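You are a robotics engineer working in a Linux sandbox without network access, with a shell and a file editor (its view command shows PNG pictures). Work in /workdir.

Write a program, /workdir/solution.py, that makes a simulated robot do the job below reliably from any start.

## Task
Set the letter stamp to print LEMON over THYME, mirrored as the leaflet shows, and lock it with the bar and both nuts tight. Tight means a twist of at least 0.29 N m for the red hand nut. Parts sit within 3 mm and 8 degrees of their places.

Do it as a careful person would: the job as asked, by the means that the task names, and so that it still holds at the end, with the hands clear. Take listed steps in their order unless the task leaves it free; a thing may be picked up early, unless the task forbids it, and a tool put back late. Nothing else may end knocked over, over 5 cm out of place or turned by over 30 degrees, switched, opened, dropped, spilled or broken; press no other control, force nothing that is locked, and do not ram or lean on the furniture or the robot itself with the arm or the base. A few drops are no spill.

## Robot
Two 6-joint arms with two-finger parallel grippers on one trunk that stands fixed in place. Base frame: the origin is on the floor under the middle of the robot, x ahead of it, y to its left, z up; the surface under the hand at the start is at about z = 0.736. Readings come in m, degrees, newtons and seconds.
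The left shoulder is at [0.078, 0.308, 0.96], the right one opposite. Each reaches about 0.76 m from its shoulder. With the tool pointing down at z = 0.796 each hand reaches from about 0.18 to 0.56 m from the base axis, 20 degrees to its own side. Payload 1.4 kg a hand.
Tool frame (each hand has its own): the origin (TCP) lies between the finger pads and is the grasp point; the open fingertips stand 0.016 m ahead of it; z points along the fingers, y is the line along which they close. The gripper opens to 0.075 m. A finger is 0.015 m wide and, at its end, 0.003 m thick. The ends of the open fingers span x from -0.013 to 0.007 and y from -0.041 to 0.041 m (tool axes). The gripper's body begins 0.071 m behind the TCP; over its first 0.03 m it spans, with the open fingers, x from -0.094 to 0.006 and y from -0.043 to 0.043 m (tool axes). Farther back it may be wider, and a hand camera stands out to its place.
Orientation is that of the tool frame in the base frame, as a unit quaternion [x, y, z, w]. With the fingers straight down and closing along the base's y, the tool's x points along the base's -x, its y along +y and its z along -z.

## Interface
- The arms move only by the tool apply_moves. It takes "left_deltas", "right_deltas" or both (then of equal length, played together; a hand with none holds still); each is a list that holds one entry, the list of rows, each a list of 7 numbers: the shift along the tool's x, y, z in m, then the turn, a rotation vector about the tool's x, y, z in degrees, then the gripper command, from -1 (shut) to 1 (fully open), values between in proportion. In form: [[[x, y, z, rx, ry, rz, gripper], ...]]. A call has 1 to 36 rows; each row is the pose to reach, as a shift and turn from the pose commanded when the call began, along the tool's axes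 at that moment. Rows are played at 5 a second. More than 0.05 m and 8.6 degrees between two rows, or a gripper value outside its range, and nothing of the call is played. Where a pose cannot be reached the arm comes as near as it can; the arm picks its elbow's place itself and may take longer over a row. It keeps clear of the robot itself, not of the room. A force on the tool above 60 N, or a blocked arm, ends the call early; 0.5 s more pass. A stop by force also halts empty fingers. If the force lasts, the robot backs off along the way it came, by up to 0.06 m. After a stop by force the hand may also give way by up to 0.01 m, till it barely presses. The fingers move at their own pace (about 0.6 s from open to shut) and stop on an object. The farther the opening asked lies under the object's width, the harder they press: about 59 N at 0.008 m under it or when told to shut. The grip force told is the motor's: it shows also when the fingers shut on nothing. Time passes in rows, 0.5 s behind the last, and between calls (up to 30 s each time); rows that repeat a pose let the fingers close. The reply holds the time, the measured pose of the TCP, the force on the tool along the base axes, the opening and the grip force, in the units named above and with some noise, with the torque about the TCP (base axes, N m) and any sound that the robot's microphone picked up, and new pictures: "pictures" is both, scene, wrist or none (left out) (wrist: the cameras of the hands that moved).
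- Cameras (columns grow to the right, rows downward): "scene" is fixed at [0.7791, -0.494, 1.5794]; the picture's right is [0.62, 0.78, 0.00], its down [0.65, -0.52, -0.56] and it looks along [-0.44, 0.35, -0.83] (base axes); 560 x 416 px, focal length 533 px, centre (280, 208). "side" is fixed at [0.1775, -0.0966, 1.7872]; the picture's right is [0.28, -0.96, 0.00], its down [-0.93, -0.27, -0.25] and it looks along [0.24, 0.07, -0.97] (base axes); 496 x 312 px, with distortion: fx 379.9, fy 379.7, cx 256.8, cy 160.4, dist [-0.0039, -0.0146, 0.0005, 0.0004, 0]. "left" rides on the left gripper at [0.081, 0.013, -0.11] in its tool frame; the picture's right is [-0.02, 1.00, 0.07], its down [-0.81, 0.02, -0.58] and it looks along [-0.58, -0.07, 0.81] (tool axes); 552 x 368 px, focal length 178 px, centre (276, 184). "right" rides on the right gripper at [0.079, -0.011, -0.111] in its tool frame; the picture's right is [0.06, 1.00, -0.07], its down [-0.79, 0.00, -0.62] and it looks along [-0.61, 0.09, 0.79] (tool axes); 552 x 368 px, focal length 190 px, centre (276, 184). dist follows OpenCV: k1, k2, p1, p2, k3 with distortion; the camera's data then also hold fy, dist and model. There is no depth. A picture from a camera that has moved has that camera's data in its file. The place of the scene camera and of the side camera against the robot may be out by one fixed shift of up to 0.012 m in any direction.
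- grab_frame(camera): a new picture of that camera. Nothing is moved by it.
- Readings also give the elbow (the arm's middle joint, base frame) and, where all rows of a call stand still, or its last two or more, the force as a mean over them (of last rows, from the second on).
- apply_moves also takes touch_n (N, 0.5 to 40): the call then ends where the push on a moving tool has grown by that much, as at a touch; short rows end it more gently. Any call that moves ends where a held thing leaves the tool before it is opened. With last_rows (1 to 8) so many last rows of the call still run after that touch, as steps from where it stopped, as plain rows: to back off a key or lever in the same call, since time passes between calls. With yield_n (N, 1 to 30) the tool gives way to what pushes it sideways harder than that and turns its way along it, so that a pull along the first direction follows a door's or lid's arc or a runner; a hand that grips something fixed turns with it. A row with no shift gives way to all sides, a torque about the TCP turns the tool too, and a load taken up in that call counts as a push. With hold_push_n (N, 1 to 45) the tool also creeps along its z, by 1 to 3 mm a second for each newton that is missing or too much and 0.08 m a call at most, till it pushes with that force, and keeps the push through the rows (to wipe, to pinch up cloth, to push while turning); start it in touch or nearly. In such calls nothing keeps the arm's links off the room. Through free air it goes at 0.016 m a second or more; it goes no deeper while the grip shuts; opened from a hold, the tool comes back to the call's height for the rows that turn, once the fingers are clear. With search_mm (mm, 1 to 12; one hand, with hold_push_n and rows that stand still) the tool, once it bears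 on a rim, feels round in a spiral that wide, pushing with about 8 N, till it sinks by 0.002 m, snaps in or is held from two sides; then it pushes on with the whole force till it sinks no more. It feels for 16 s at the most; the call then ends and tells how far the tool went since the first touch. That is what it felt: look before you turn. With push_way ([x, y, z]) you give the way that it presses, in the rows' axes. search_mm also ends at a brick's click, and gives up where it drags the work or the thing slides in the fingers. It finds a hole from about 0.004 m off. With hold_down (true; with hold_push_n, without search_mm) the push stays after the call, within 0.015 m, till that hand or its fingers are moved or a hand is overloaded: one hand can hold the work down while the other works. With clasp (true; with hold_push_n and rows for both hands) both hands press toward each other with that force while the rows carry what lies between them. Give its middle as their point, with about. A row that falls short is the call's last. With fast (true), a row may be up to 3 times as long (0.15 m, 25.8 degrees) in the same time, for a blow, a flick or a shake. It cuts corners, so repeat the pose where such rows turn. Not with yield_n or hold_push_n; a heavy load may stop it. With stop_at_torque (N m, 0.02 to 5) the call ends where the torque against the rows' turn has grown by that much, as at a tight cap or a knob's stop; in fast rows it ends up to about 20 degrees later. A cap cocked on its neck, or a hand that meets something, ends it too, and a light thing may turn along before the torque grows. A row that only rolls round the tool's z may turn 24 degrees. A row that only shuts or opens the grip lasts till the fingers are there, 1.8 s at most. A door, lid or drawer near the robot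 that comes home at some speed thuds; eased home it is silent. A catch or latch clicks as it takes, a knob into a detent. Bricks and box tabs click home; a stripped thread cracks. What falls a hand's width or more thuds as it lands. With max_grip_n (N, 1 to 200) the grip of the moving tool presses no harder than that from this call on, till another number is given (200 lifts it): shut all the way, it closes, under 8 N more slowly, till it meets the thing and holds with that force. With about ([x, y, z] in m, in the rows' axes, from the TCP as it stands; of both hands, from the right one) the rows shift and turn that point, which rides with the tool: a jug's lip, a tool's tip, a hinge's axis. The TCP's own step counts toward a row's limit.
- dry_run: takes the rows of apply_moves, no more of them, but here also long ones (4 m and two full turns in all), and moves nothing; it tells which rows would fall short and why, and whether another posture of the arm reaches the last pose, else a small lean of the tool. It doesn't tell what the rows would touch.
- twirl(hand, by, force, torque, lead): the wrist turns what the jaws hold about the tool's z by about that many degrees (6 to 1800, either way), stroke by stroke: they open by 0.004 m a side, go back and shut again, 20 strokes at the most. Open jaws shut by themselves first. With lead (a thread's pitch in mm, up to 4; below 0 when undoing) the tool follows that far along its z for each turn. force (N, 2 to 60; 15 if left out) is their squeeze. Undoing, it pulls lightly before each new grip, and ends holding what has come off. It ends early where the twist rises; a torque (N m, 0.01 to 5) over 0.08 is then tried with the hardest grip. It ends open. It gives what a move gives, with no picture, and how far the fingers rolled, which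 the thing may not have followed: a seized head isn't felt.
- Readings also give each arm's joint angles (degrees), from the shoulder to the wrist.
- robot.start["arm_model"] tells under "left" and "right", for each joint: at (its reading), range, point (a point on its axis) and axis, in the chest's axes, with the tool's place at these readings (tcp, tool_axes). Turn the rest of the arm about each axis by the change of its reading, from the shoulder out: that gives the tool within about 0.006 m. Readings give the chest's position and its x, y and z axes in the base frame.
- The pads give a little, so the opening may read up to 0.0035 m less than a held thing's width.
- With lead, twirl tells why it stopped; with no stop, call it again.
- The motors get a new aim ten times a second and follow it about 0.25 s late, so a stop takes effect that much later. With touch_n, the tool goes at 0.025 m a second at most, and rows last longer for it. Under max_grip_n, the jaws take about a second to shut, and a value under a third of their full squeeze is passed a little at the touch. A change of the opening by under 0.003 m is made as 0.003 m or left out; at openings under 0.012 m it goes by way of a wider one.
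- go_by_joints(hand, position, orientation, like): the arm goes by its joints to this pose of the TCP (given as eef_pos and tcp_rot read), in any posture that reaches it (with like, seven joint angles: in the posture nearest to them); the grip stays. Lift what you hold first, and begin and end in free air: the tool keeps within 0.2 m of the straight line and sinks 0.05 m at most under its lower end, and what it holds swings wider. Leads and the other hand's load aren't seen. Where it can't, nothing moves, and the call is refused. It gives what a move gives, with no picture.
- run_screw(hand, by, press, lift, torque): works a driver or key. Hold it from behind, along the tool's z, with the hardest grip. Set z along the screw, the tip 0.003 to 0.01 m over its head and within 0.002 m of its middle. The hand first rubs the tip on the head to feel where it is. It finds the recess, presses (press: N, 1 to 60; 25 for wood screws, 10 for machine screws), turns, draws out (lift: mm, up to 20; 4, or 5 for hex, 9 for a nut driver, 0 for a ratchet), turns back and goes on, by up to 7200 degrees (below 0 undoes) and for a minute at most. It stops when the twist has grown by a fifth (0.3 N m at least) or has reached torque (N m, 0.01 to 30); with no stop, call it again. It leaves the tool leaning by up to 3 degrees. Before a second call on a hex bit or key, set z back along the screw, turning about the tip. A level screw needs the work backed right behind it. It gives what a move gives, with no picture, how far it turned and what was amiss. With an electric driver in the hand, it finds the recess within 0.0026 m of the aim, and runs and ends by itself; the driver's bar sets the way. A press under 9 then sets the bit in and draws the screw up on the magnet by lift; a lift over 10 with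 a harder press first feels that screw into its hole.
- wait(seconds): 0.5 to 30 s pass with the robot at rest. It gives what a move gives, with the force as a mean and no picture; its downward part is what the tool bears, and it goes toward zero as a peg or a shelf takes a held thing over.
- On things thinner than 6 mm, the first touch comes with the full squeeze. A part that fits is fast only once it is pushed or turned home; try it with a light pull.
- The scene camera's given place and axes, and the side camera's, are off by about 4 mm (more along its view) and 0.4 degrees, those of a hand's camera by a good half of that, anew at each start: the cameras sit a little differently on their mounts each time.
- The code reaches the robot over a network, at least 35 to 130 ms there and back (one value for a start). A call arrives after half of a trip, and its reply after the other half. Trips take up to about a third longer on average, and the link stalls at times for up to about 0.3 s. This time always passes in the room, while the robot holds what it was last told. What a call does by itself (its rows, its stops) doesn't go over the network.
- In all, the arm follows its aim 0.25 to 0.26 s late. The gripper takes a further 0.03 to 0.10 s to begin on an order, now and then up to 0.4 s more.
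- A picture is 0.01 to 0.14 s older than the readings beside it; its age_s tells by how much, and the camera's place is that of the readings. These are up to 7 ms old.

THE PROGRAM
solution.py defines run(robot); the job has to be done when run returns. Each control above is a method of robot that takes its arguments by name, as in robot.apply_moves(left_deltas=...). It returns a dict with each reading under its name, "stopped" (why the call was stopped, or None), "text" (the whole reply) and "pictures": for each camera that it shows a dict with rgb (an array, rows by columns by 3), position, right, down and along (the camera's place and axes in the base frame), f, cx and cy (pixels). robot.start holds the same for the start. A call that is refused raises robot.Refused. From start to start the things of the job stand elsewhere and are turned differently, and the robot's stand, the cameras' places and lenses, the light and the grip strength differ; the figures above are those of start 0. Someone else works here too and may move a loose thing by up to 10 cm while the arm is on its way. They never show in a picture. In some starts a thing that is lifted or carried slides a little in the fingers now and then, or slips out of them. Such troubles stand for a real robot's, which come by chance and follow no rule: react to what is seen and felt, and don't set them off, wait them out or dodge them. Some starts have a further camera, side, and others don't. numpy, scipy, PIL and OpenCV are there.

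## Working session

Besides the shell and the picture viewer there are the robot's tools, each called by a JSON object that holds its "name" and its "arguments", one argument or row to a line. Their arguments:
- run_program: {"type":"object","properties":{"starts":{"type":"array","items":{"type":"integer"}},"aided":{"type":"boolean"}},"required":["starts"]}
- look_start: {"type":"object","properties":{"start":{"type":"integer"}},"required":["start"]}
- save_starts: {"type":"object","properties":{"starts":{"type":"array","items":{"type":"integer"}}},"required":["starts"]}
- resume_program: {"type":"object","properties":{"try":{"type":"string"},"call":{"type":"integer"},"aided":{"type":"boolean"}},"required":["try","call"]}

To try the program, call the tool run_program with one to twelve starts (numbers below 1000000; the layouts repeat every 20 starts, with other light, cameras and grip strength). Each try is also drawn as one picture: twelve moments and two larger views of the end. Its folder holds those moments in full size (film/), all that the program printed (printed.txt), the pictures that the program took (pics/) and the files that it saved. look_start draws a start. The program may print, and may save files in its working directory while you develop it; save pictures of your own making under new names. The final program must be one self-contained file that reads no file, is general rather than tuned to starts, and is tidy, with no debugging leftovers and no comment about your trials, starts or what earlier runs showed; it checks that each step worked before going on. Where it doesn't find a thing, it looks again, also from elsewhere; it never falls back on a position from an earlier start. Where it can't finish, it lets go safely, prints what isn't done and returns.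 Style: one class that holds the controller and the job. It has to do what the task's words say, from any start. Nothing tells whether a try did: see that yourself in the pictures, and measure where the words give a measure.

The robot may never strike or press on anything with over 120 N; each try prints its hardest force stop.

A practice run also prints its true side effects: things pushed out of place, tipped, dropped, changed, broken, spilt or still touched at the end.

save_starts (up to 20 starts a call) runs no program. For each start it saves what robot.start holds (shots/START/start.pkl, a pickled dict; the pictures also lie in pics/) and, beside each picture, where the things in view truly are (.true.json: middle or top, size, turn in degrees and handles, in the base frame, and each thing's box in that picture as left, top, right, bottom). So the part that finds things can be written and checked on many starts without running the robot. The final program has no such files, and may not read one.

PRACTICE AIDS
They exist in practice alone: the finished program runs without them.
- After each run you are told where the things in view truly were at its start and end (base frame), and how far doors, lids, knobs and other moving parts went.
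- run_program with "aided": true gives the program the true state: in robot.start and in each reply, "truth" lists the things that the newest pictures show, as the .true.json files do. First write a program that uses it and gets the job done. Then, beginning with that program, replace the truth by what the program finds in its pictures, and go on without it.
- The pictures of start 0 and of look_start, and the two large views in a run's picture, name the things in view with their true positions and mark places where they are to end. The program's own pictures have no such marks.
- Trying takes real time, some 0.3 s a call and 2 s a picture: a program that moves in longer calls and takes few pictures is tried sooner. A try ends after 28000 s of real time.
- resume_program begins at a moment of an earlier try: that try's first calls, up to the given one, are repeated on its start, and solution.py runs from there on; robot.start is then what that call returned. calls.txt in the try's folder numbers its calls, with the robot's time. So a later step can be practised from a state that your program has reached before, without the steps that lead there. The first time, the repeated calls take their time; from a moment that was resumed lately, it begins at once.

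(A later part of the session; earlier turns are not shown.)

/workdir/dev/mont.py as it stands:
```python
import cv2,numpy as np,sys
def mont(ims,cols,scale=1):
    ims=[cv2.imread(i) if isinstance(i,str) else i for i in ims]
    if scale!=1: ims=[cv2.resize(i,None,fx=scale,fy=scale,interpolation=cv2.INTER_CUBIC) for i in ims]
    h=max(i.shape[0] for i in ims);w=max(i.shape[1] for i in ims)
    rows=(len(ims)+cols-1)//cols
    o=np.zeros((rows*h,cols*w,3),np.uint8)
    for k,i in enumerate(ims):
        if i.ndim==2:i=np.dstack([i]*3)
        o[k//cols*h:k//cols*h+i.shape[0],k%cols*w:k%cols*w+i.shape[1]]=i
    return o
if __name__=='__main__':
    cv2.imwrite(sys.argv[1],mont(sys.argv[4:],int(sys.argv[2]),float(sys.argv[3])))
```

View /workdir/dev/a.png

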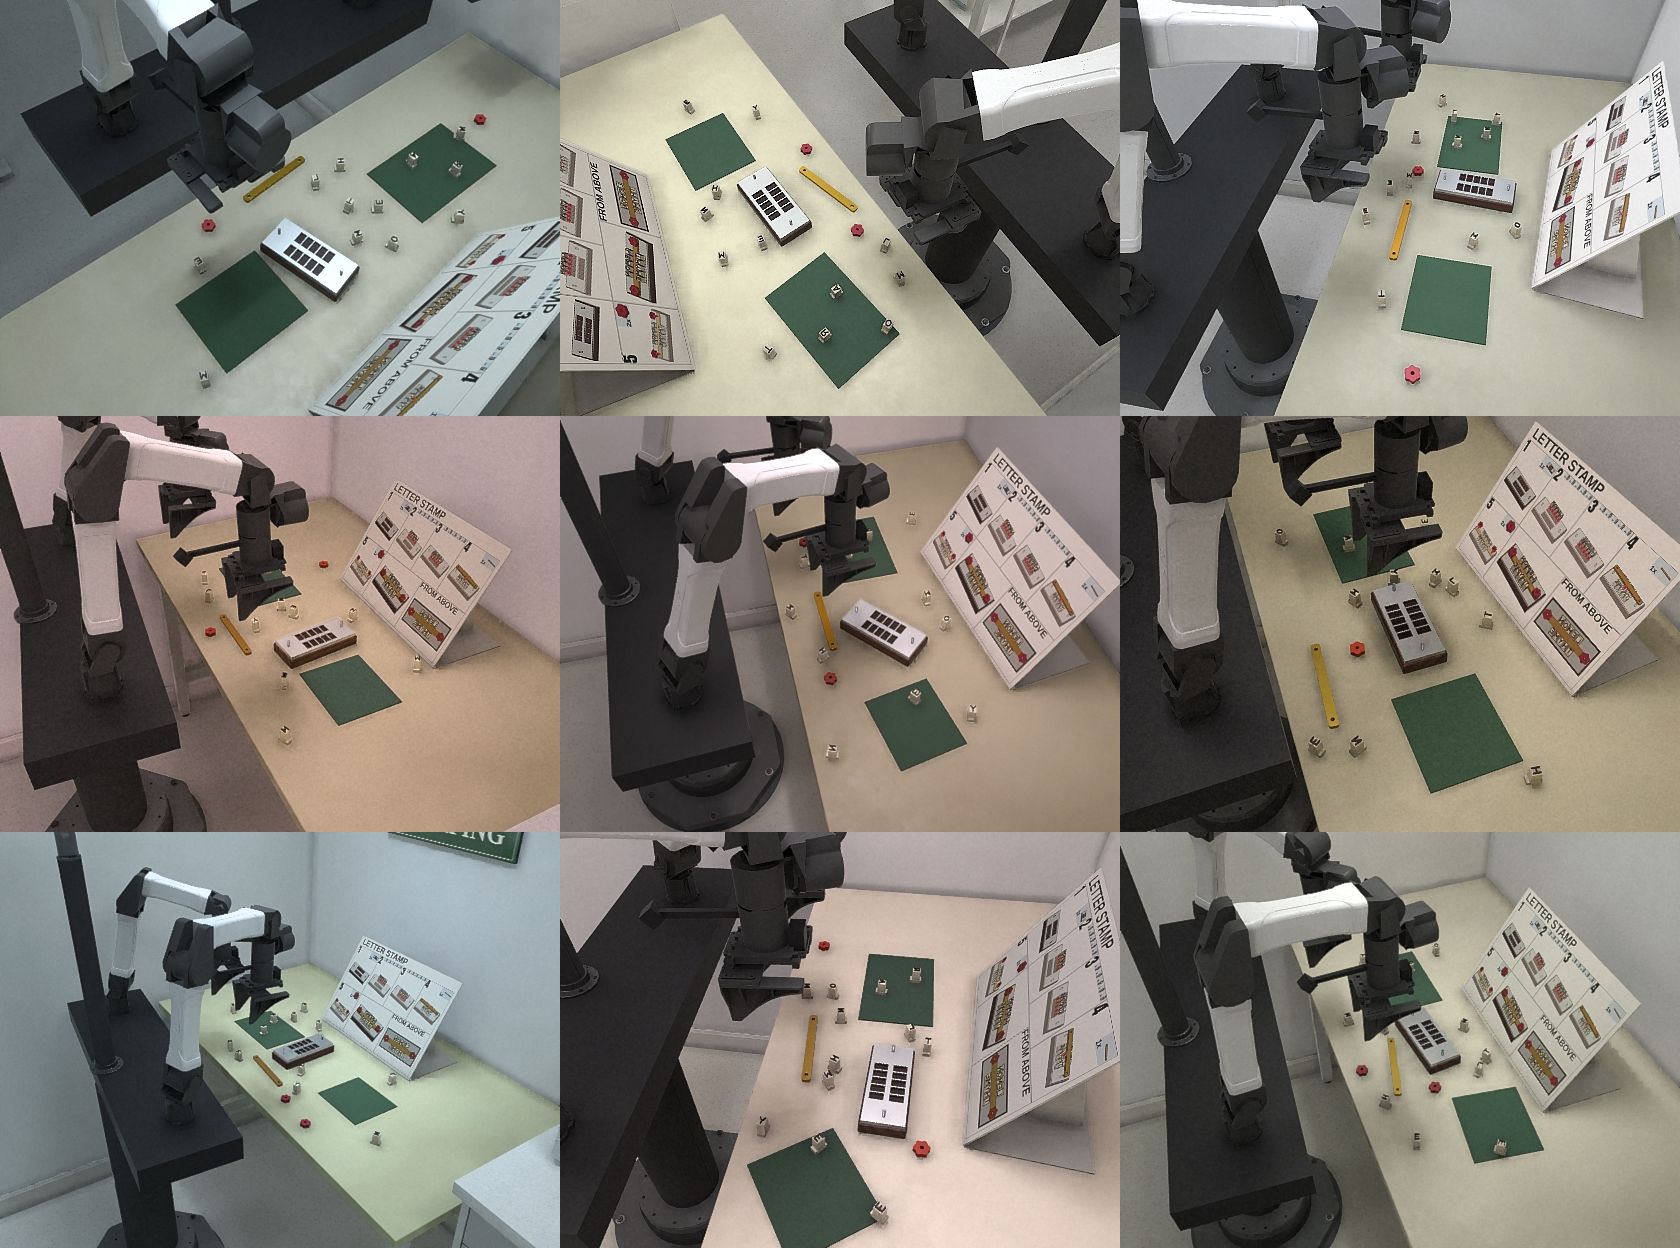

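View /workdir/dev/b.png

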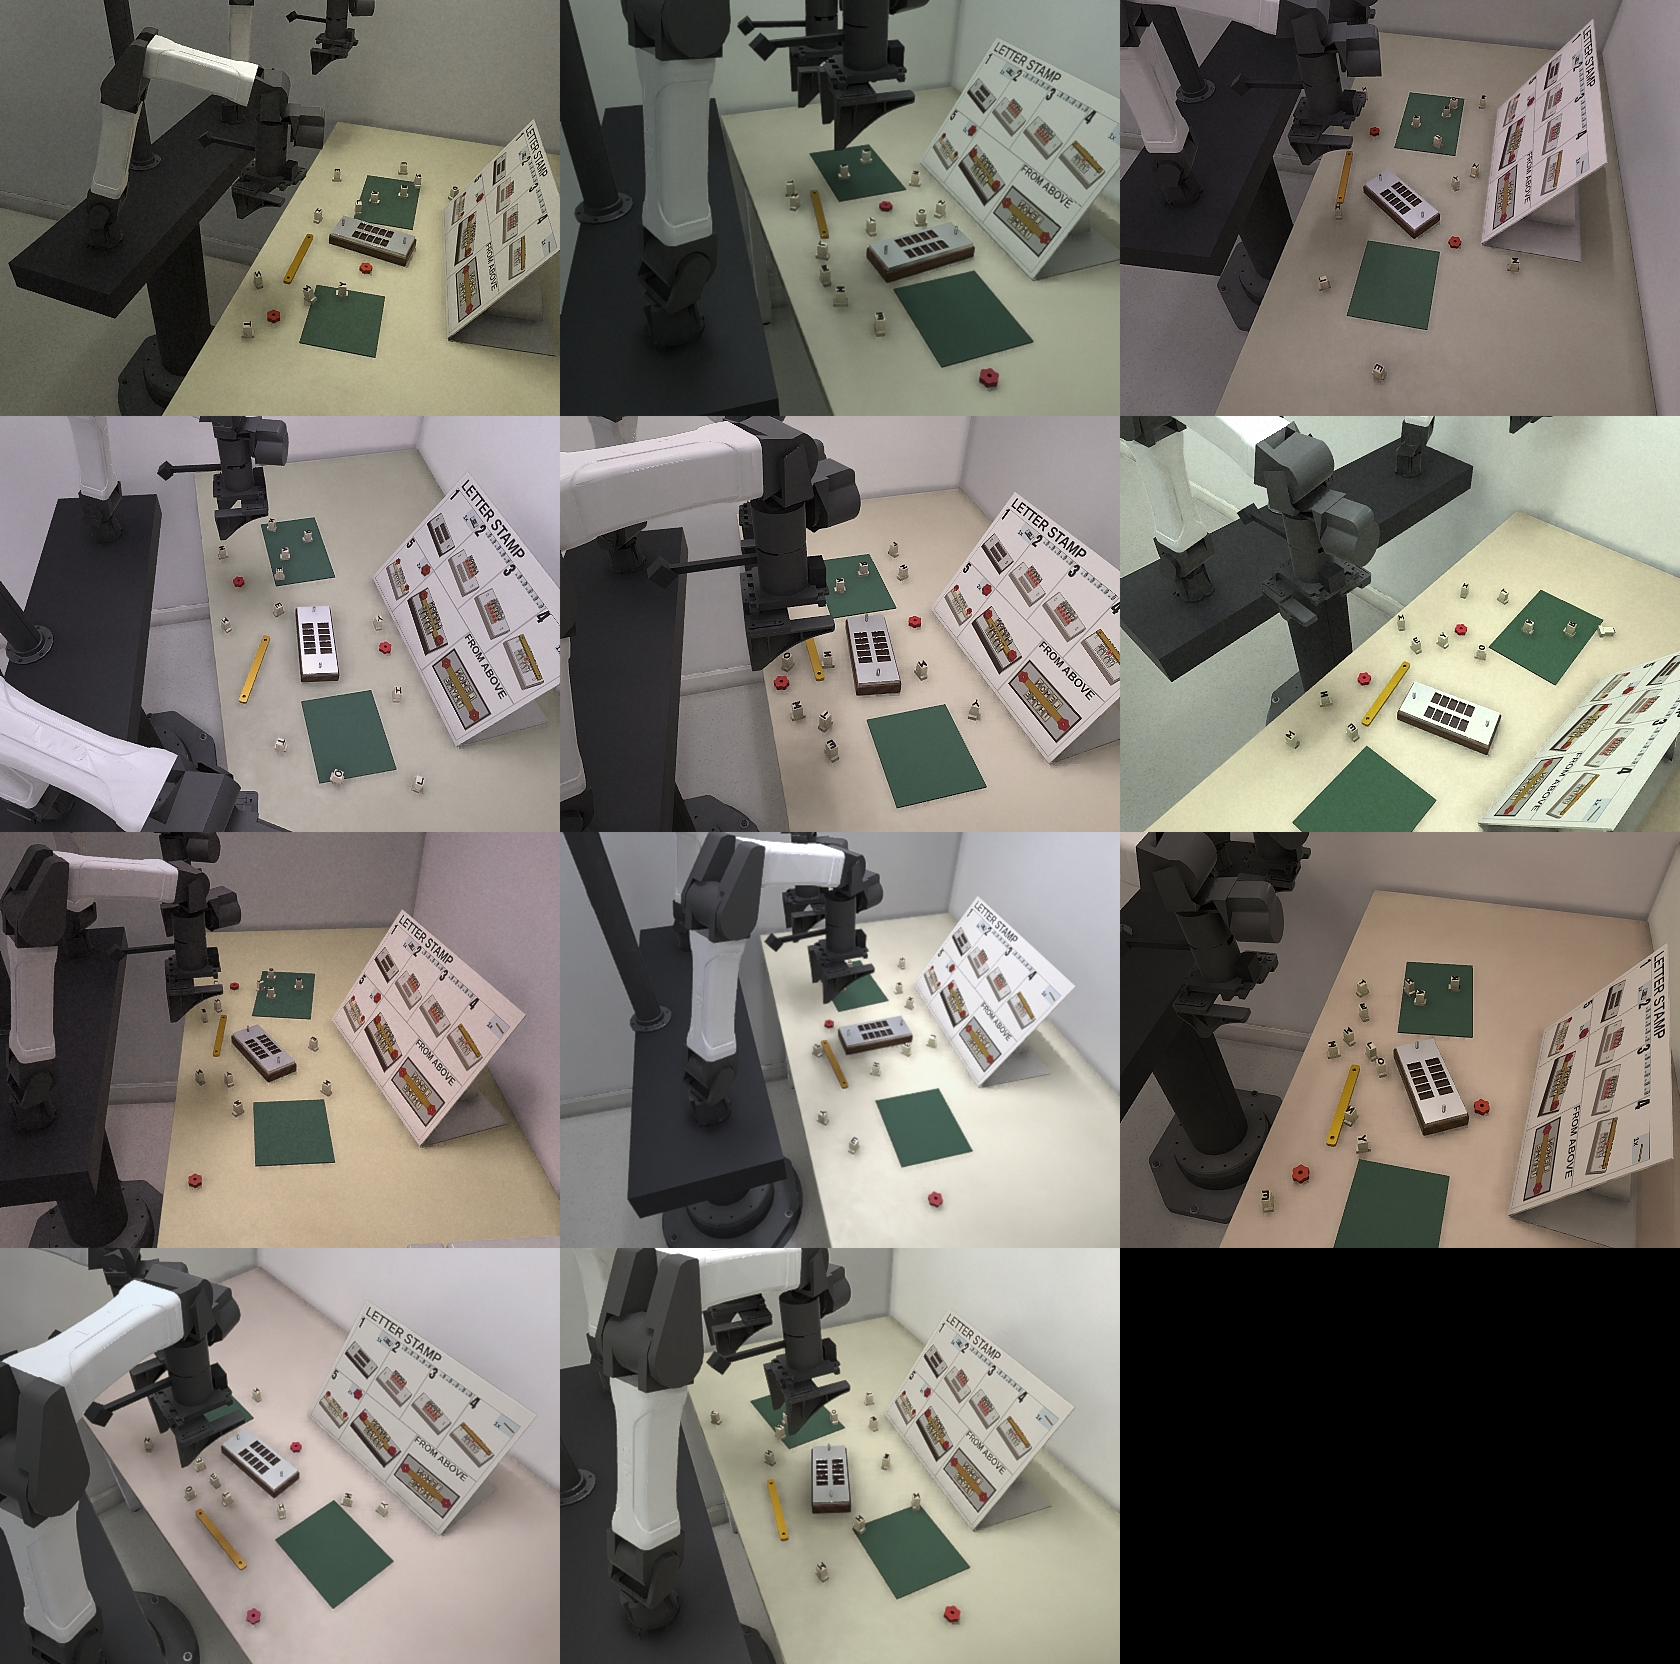

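View /workdir/dev/c.png

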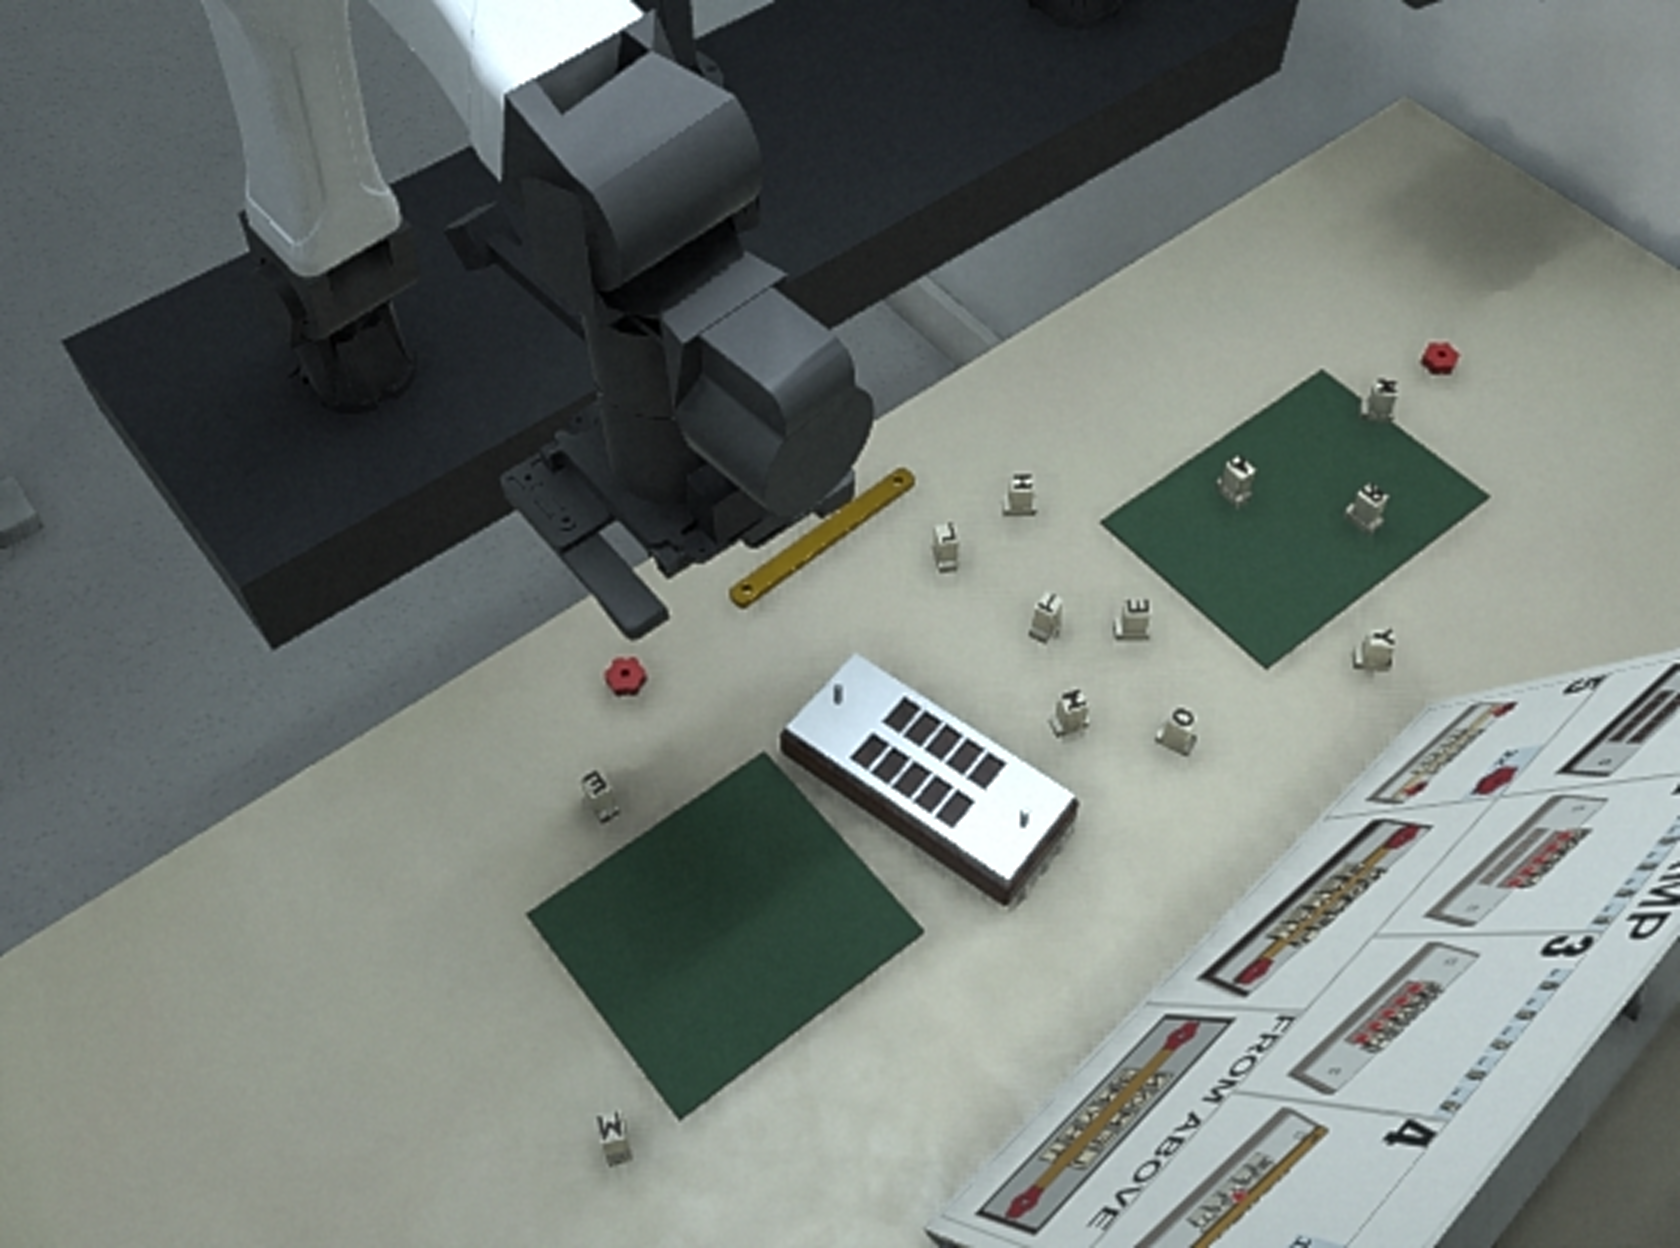

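```bash
cd /workdir && cat > dev/truth.py <<'E'
import json,glob,numpy as np
def things(s):
    out=[]
    for f in sorted(glob.glob(f'/workdir/shots/{s}/pics/*.true.json')):
        for t in json.load(open(f))['things']:
            if not any(o['name']==t['name'] and o.get('centre')==t.get('centre') for o in out): out.append(t)
    return out
if __name__=='__main__':
    for s in range(20):
        T=things(s)
        L=[]
        for t in sorted(T,key=lambda t:t['name']):
            n=t['name'].replace('letter ','').replace(' block','').replace('red hand ','').replace('brass lock ','')
            if 'mat' in n: continue
            c=t['centre']
            L.append(f"{n}({c[0]*1000:.0f},{c[1]*1000:.0f}"+(f",{t['yaw']:.0f}" if len(n)>1 and n!='nut' else '')+(f",T{t['tilt']}" if t['tilt'] else '')+")")
        print(s,' '.join(L))
        print('   ',sorted({(tuple(t['size'])) for t in T}),min(t['foot_top_z'][0] for t in T),{k for t in T for k in t}-{'name','centre','size','yaw','tilt','foot_top_z','box'})
E
python3 dev/truth.py
```

```text
0 bar(266,-101,-86) e(446,5) e(339,-328) h(328,16) l(328,-50) m(471,-73) m(509,-432) n(423,264) o(520,-31) r(480,185) stamp(448,-168,13) t(410,-36) y(556,106) nut(418,339) nut(277,-267)
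    [(0.013, 0.022, 0.031), (0.023, 0.023, 0.012), (0.156, 0.015, 0.007), (0.167, 0.074, 0.045), (0.17, 0.15, 0.004)] 0.736 set()
1 bar(391,-112,-71) a(495,108) e(573,-59) e(571,-480) h(606,-218) l(358,71) m(655,-66) m(374,145) n(646,-179) o(446,213) stamp(513,-127,-83) t(655,145) y(436,-382) nut(389,11) nut(382,-229)
    [(0.013, 0.023, 0.032), (0.025, 0.025, 0.013), (0.164, 0.016, 0.008), (0.175, 0.078, 0.048), (0.22, 0.15, 0.004)] 0.732 set()
2 bar(436,14,-92) a(531,314) e(356,27) e(391,123) h(473,504) l(513,426) m(431,156) m(590,-4) n(424,320) o(676,40) stamp(585,149,-6) t(431,-170) y(628,431) nut(446,199) nut(508,-299)
    [(0.014, 0.024, 0.033), (0.025, 0.025, 0.013), (0.168, 0.016, 0.008), (0.17, 0.15, 0.004), (0.18, 0.08, 0.049)] 0.74 set()
3 bar(369,-78,-85) a(468,101) e(413,-288) e(526,-62) h(654,-128) l(352,88) m(358,-432) m(699,-344) n(509,-20) o(415,87,T11) stamp(527,-191,-171) t(364,178) y(421,-78) nut(696,133) nut(316,-54)
    [(0.013, 0.024, 0.033), (0.025, 0.025, 0.013), (0.167, 0.016, 0.008), (0.17, 0.15, 0.004), (0.178, 0.079, 0.049)] 0.732 set()
4 bar(384,-105,-92) a(495,82) e(508,-370) e(701,162) h(351,-210) l(584,297) m(311,-67) m(634,-117) n(309,-440) o(649,-201) stamp(502,-185,-52) t(382,84) y(608,-436) nut(400,161) nut(352,-269)
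    [(0.014, 0.025, 0.035), (0.027, 0.027, 0.014), (0.177, 0.017, 0.008), (0.19, 0.084, 0.052), (0.22, 0.15, 0.004)] 0.732 set()
5 bar(243,-255,-94) a(377,44) e(201,-368) e(541,44) h(486,-522) l(527,-134) m(506,-101) m(346,-98) n(260,-388) o(255,115) stamp(414,-191,89) t(551,-231) y(432,-73) nut(535,195) nut(316,-208)
    [(0.014, 0.024, 0.033), (0.025, 0.025, 0.013), (0.169, 0.016, 0.008), (0.181, 0.08, 0.049), (0.22, 0.15, 0.004)] 0.74 set()
6 bar(404,-59,-89) a(489,142) e(461,337) e(691,229) h(353,39) l(702,-281) m(489,-119) m(353,106) n(507,-477) o(625,183) stamp(546,-28,-172) t(672,90) y(432,-195) nut(385,-216) nut(381,-336)
    [(0.014, 0.025, 0.034), (0.026, 0.026, 0.014), (0.175, 0.017, 0.008), (0.188, 0.083, 0.051), (0.22, 0.15, 0.004)] 0.739 set()
7 bar(373,-5,-88) a(503,161) e(415,-222) e(514,-327) h(424,-54) l(562,38) m(416,-91) m(349,140) n(425,72) o(402,144) stamp(522,-100,-95) t(593,4) y(320,-196) nut(365,312) nut(577,-212)
    [(0.014, 0.024, 0.033), (0.025, 0.025, 0.013), (0.167, 0.016, 0.008), (0.17, 0.15, 0.004), (0.179, 0.08, 0.049)] 0.73 set()
8 bar(402,-136,-101) a(474,122) e(383,-356) e(540,-424) h(350,-240) l(580,-216) m(410,-19) m(600,-73) n(334,33) o(637,232) stamp(498,-89,-81) t(612,-182) y(431,246) nut(326,-132) nut(469,-229)
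    [(0.014, 0.025, 0.034), (0.026, 0.026, 0.013), (0.174, 0.017, 0.008), (0.186, 0.083, 0.051), (0.22, 0.15, 0.004)] 0.738 set()
9 bar(406,-73,-88) a(512,208) e(385,284) e(549,388) h(399,84) l(484,150) m(600,332) m(473,-192,T15) n(354,-188) o(701,312) stamp(550,40,175) t(394,-329) y(535,-155) nut(561,-55) nut(425,-269)
    [(0.014, 0.025, 0.035), (0.027, 0.027, 0.014), (0.17, 0.15, 0.004), (0.178, 0.017, 0.008), (0.191, 0.085, 0.052)] 0.735 set()
10 bar(322,64,-96) a(406,185) e(338,-262) e(286,-135) h(551,1) l(298,-69) m(297,-191) m(546,122) n(281,99) o(502,-19) stamp(463,-113,-171) t(282,151) y(402,-21) nut(454,48) nut(451,-389)
    [(0.013, 0.023, 0.032), (0.025, 0.025, 0.013), (0.164, 0.016, 0.008), (0.175, 0.078, 0.048), (0.22, 0.15, 0.004)] 0.742 set()
11 bar(323,-117,-87) a(466,76) e(474,-553) e(631,183) h(334,-229) l(343,-402) m(618,-69) m(702,-313) n(316,176) o(555,161) stamp(462,-186,139) t(525,11) y(577,-114) nut(366,38) nut(585,-271)
    [(0.013, 0.023, 0.031), (0.024, 0.024, 0.012), (0.159, 0.016, 0.008), (0.17, 0.15, 0.004), (0.171, 0.076, 0.046)] 0.743 set()
12 bar(385,-16,-111) a(474,300) e(455,234) e(445,129) h(673,-105) l(673,-286) m(323,94) m(316,319) n(447,406) o(527,-265) stamp(522,33,89) t(428,-195) y(669,76) nut(355,226) nut(673,12)
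    [(0.014, 0.024, 0.033), (0.025, 0.025, 0.013), (0.17, 0.017, 0.008), (0.182, 0.081, 0.05), (0.22, 0.15, 0.004)] 0.741 set()
13 bar(408,105,-87) a(501,275) e(404,-150) e(366,344) h(661,303) l(665,403) m(605,-7) m(359,-59) n(433,53) o(355,64) stamp(522,56,85) t(404,-89) y(668,-115) nut(638,136) nut(338,19)
    [(0.014, 0.025, 0.035), (0.027, 0.027, 0.014), (0.178, 0.017, 0.008), (0.19, 0.085, 0.052), (0.22, 0.15, 0.004)] 0.736 set()
14 bar(428,-163,-77) e(397,-46) e(447,-268) h(370,148) l(657,257,T90) m(332,-21) m(381,-349) n(361,-255) o(503,27) stamp(549,-130,-162) t(444,191) y(428,1) nut(433,54) nut(377,-172)
    [(0.013, 0.023, 0.031), (0.024, 0.024, 0.012), (0.159, 0.015, 0.008), (0.17, 0.076, 0.046), (0.17, 0.15, 0.004)] 0.736 set()
15 bar(396,50,-101) a(540,194) e(609,-32) e(361,121) h(397,161) l(399,250) m(607,-186) m(342,-110) n(416,-219) o(553,286) stamp(489,-44,114) t(516,233) y(404,-126) nut(448,258) nut(323,-385)
    [(0.013, 0.023, 0.031), (0.024, 0.024, 0.012), (0.159, 0.016, 0.008), (0.17, 0.15, 0.004), (0.171, 0.076, 0.046)] 0.738 set()
16 bar(337,-134,-88) a(440,137) e(307,-372) e(515,-151) h(421,-192) l(588,-143) m(596,14) m(653,203) n(595,86) o(495,229) stamp(461,-78,-1) t(307,-90) y(267,-288) nut(364,3) nut(413,-520)
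    [(0.013, 0.023, 0.032), (0.024, 0.024, 0.013), (0.163, 0.016, 0.008), (0.175, 0.078, 0.048), (0.22, 0.15, 0.004)] 0.732 set()
17 bar(503,-248,-91) a(598,27) e(435,-451) e(490,-30) h(570,57) l(528,-130) m(455,-140) m(476,-101) n(524,-279) o(554,-165) stamp(647,-188,-64) t(472,40) y(556,-330) nut(744,-217) nut(470,-397)
    [(0.014, 0.025, 0.034), (0.026, 0.026, 0.013), (0.17, 0.15, 0.004), (0.174, 0.017, 0.008), (0.186, 0.083, 0.051)] 0.75 set()
18 bar(341,-161,-84) a(439,147) e(393,-44) e(386,10) h(469,-179) l(488,337) m(317,118) m(593,122) n(594,-228) o(337,-44) stamp(496,-51,-79) t(393,-95) y(641,-282) nut(586,-56) nut(317,-327)
    [(0.013, 0.022, 0.031), (0.024, 0.024, 0.012), (0.157, 0.015, 0.007), (0.169, 0.075, 0.046), (0.22, 0.15, 0.004)] 0.733 set()
19 bar(294,-75,-97) a(401,180) e(582,84) e(549,-46) h(422,-187) l(244,255) m(548,-177) m(319,-257) n(321,64) o(505,141) stamp(420,-45,-110) t(617,181) y(369,136) nut(514,386) nut(484,-410)
    [(0.013, 0.023, 0.032), (0.024, 0.024, 0.013), (0.163, 0.016, 0.008), (0.17, 0.15, 0.004), (0.175, 0.078, 0.048)] 0.734 set()
```

{"name": "look_start", "arguments": {
  "start": 14
}}

```text
t: 0.0
left_eef_pos: [0.2794, 0.4305, 1.0126]
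left_tcp_rot: [-0.005, 1.0, 0.003, -0.005]
left_ft_force: [0.6, 1.3, 0.7]
left_torque: [0.02, 0.01, 0.03]
left_opening: 0.075
left_grasp_force: 0.0
left_joint angles: [-26.2, 5.5, 0.0, 91.5, 83.4, 90.5, -25.6]
left_elbow: [0.101, 0.3199, 1.2232]
right_eef_pos: [0.3192, -0.2322, 0.9607]
right_tcp_rot: [-0.004, 1.0, 0.004, 0.001]
right_ft_force: [-1.1, -0.7, 0.0]
right_torque: [0.0, 0.0, 0.02]
right_opening: 0.075
right_grasp_force: 0.1
right_joint angles: [12.5, 8.4, 0.0, 100.0, 71.4, 89.5, 11.9]
right_elbow: [0.1169, -0.2869, 1.2209]
chest position: [0.0001, -0.0001, 0.96]
chest axes: [[1.0, -0.0002, 0.0], [0.0002, 1.0, 0.0], [0.0, 0.0, 1.0]]
pictures: runs/002_start14/pics/000_scene.png, runs/002_start14/pics/000_right.png, runs/002_start14/pics/000_left.png, runs/002_start14/pics/000_side.png
```

```bash
cd /workdir && python3 dev/mont.py dev/a.png 2 1.6 runs/002_start14/pics/000_scene.png shots/14/pics/000_side.png shots/14/pics/000_left.png shots/14/pics/000_right.png; python3 -c "
import cv2
a=cv2.imread('shots/12/pics/000_scene.png')[50:340,360:]
b=cv2.imread('shots/5/pics/000_scene.png')[0:290,330:]
import sys;sys.path.append('dev')
from mont import mont
cv2.imwrite('dev/b.png',mont([a,b],2,4))"; ls shots/*/pics/000_side.png
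```

```text
shots/0/pics/000_side.png
shots/1/pics/000_side.png
shots/10/pics/000_side.png
shots/11/pics/000_side.png
shots/12/pics/000_side.png
shots/13/pics/000_side.png
shots/14/pics/000_side.png
shots/15/pics/000_side.png
shots/16/pics/000_side.png
shots/17/pics/000_side.png
shots/18/pics/000_side.png
shots/19/pics/000_side.png
shots/2/pics/000_side.png
shots/3/pics/000_side.png
shots/4/pics/000_side.png
shots/5/pics/000_side.png
shots/6/pics/000_side.png
shots/7/pics/000_side.png
shots/8/pics/000_side.png
shots/9/pics/000_side.png
```

View /workdir/dev/a.png

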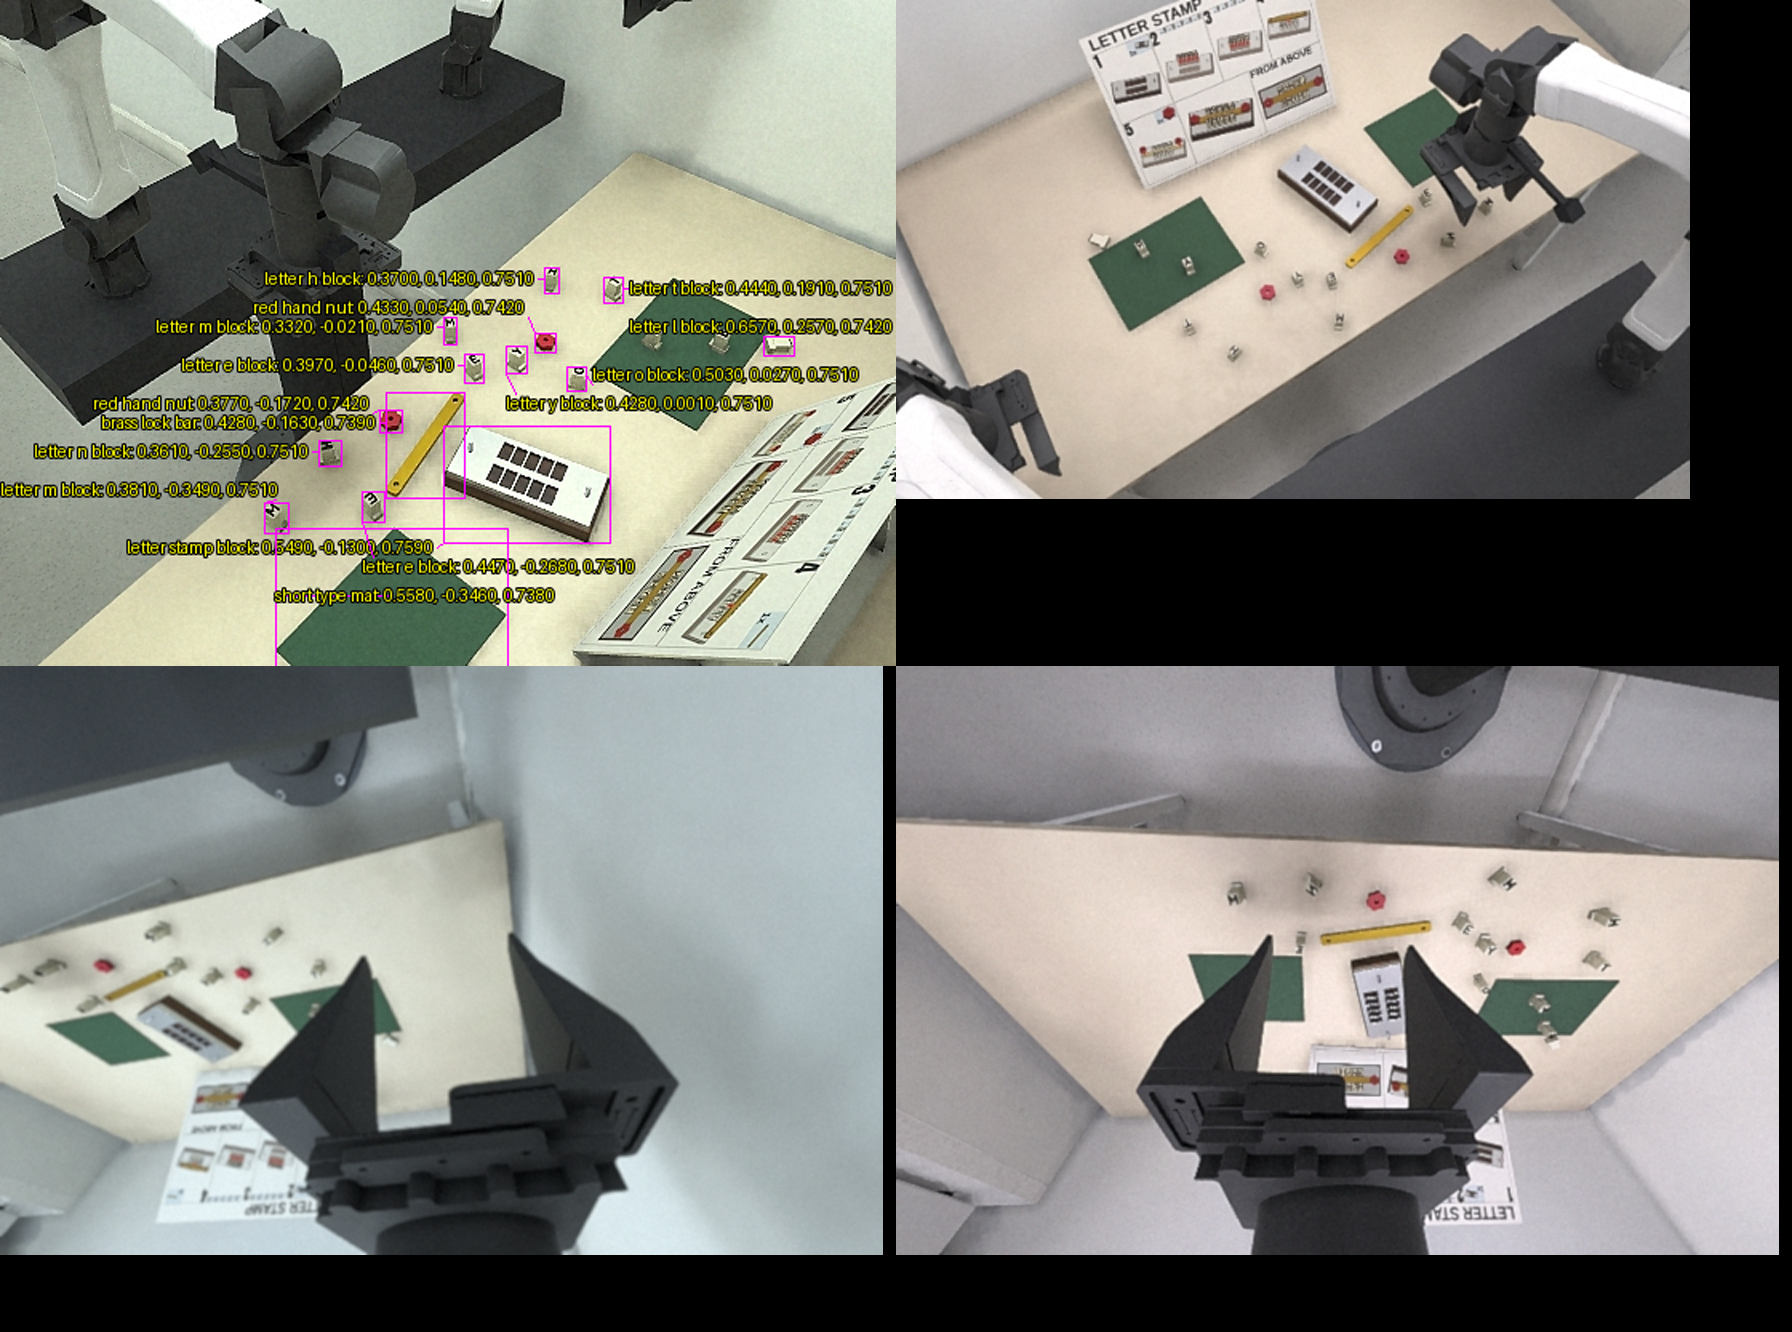

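View /workdir/dev/b.png

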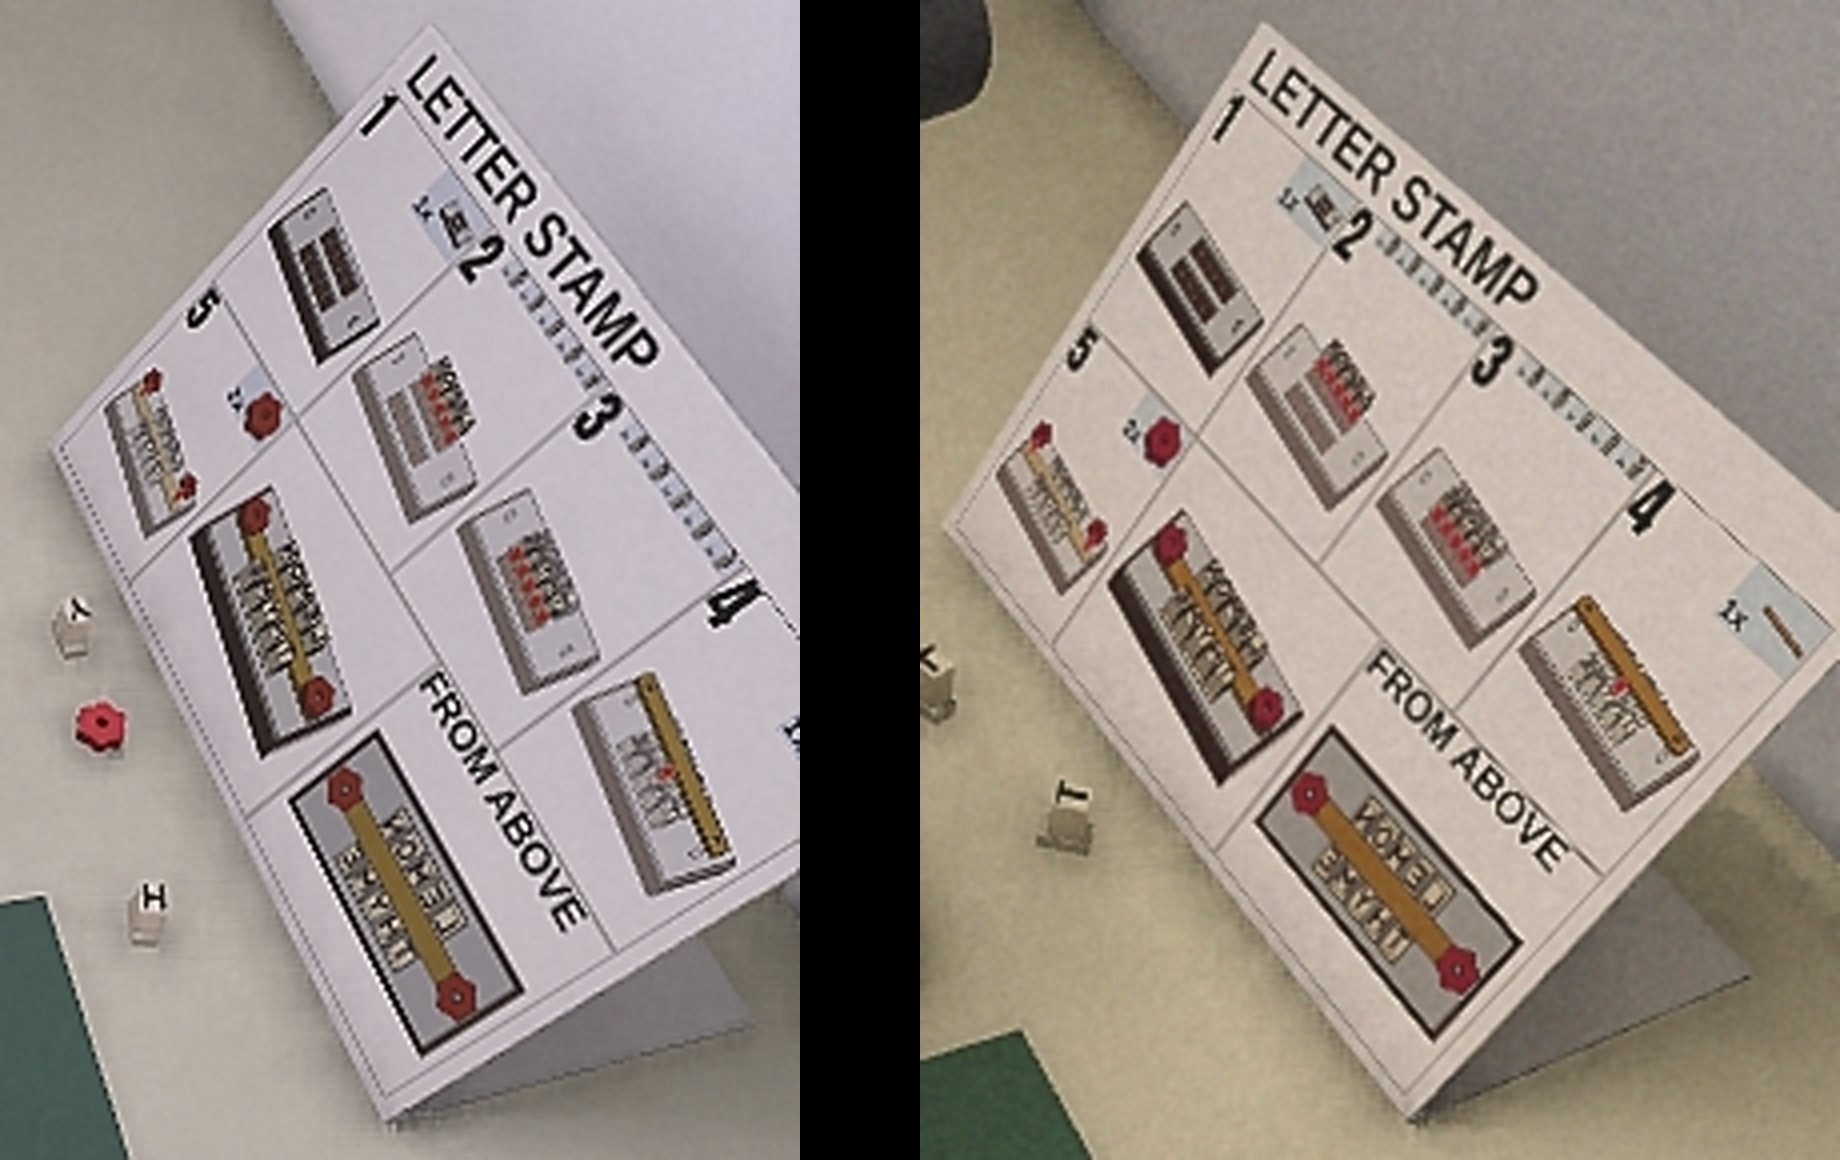

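```bash
cd /workdir && cat > dev/lib0.py <<'E'
import pickle, time
import numpy as np, cv2
from scipy.spatial.transform import Rotation as Rot

def pose(p, R):
    T=np.eye(4); T[:3,:3]=R; T[:3,3]=p; return T
def rv(v): return Rot.from_rotvec(v,degrees=True).as_matrix()
DOWN=np.diag([-1.,1.,-1.])
def down(yaw=0,pitch=0): return rv([0,0,yaw])@rv([0,-pitch,0])@DOWN
class X:
    def __init__(s,robot):
        s.r=robot; s.last=robot.start; s.log=[]
        s.cmd={h:s.meas(h) for h in('left','right')}
        s.g={'left':1.,'right':1.}
        s.rec('start',robot.start)
    def meas(s,h):
        return pose(s.last[h+'_eef_pos'],Rot.from_quat(s.last[h+'_tcp_rot']).as_matrix())
    def rec(s,tag,o):
        d=dict(o); d['tag']=tag; d['cmd']={h:T.copy() for h,T in s.cmd.items()}; d['wall']=time.time(); s.log.append(d)
    def save(s):
        pickle.dump(s.log,open('log.pkl','wb'))
    def go(s,h,T=None,g=None,step=0.03,astep=8,hold=0,tag='',n=None,quiet=False,**kw):
        if T is None: T=s.cmd[h]
        if g is not None: s.g[h]=g
        D=np.linalg.inv(s.cmd[h])@T
        w=Rot.from_matrix(D[:3,:3]).as_rotvec(degrees=True)
        if n is None: n=int(max(1,np.ceil(np.linalg.norm(D[:3,3])/step),np.ceil(np.linalg.norm(w)/astep)))
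        rows=[[*map(float,D[:3,3]*k/n),*map(float,w*k/n),float(s.g[h])] for k in range(1,n+1)]
        rows+= [rows[-1]]*hold
        o=s.r.apply_moves(**{h+'_deltas':[rows]},**kw)
        s.last=o; s.cmd[h]=T.copy(); s.rec(tag,o)
        M=s.meas(h)
        if not quiet: print(len(s.log)-1,tag,h,'t',o['t'],'cmd',np.round(T[:3,3]*1000,1),'err',np.round((M[:3,3]-T[:3,3])*1000,1),np.round(Rot.from_matrix(M[:3,:3]@T[:3,:3].T).as_rotvec(degrees=True),1),'F',o[h+'_ft_force'],'op',o[h+'_opening'],o[h+'_grasp_force'],o['stopped'] or '')
        return o
    def pic(s,c,tag=''):
        o=s.r.grab_frame(camera=c); s.rec('pic '+tag,o); return o
E
cat > dev/e1.py <<'E'
def run(robot):
    x=X(robot)
    try:
        h='right'
        o=x.go(h,pose([0.448,-0.168,0.86],down(13)),pictures='wrist',tag='stamp'); print(o['text']); print(o.keys())
        x.go(h,pose([0.448,-0.168,0.82],down(13)),pictures='wrist',tag='stamp')
        x.go(h,g=-1,hold=3,pictures='wrist',tag='shut')
        x.go(h,g=-0.3,hold=3,pictures='both',tag='half')
        o=x.pic('right'); print(o['text']); print(o.keys())
        T=x.cmd[h].copy()
        for ax in range(3):
            for d in [1,1,1,1,1,1,-1,-1,-1,-1,-1,-1,-1,-1,-1,-1,1,1,1,1]:
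                T[ax,3]+=d*0.001; x.go(h,T,tag='small')
        x.go(h,pose([0.448,-0.168,0.82],down(-77)),g=1,pictures='wrist',tag='stamp')
        x.go(h,pose([0.448,-0.168,0.82],down(13)))
        x.go(h,pose([0.448,-0.168,0.82],down(103)),g=1,pictures='wrist',tag='stamp')
        x.go(h,pose([0.339,-0.328,0.81],down(88)),pictures='wrist',tag='e')
        x.go(h,pose([0.339,-0.328,0.775],down(88)),pictures='wrist',tag='e')
        x.go(h,pose([0.339,-0.328,0.775],down(-2)),pictures='wrist',tag='e')
        x.go(h,pose([0.38,-0.328,0.775],down(-2,30)),pictures='wrist',tag='e')
        x.go(h,pose([0.41,-0.328,0.775],down(-2,40)),pictures='both',tag='e')
        x.go(h,pose([0.41,-0.328,0.85],down(-2,40)))
        x.go(h,pose([0.62,-0.2,0.86],down(0,45)),pictures='wrist',tag='leaf')
        x.go(h,pose([0.3,-0.267,0.85],down(0)))
        x.go(h,pose([0.3,-0.267,0.775],down(0)),pictures='wrist',tag='nut')
        x.go(h,pose([0.3,-0.267,0.82],down(0)))
        x.go(h,pose([0.28,-0.1,0.82],down(0)))
        x.go(h,pose([0.28,-0.1,0.79],down(0)),pictures='wrist',tag='bar')
        x.go(h,pose([0.28,-0.1,0.82],down(0)))
        x.go(h,pose([0.42,-0.02,0.81],down(30)),pictures='wrist',tag='many')
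        print(robot.dry_run(right_deltas=[[[-0.3,0,0,0,0,0,1]]])['text'])
    finally:
        x.save()
E
cat dev/lib0.py dev/e1.py > solution.py
```

```text
(no output)
```

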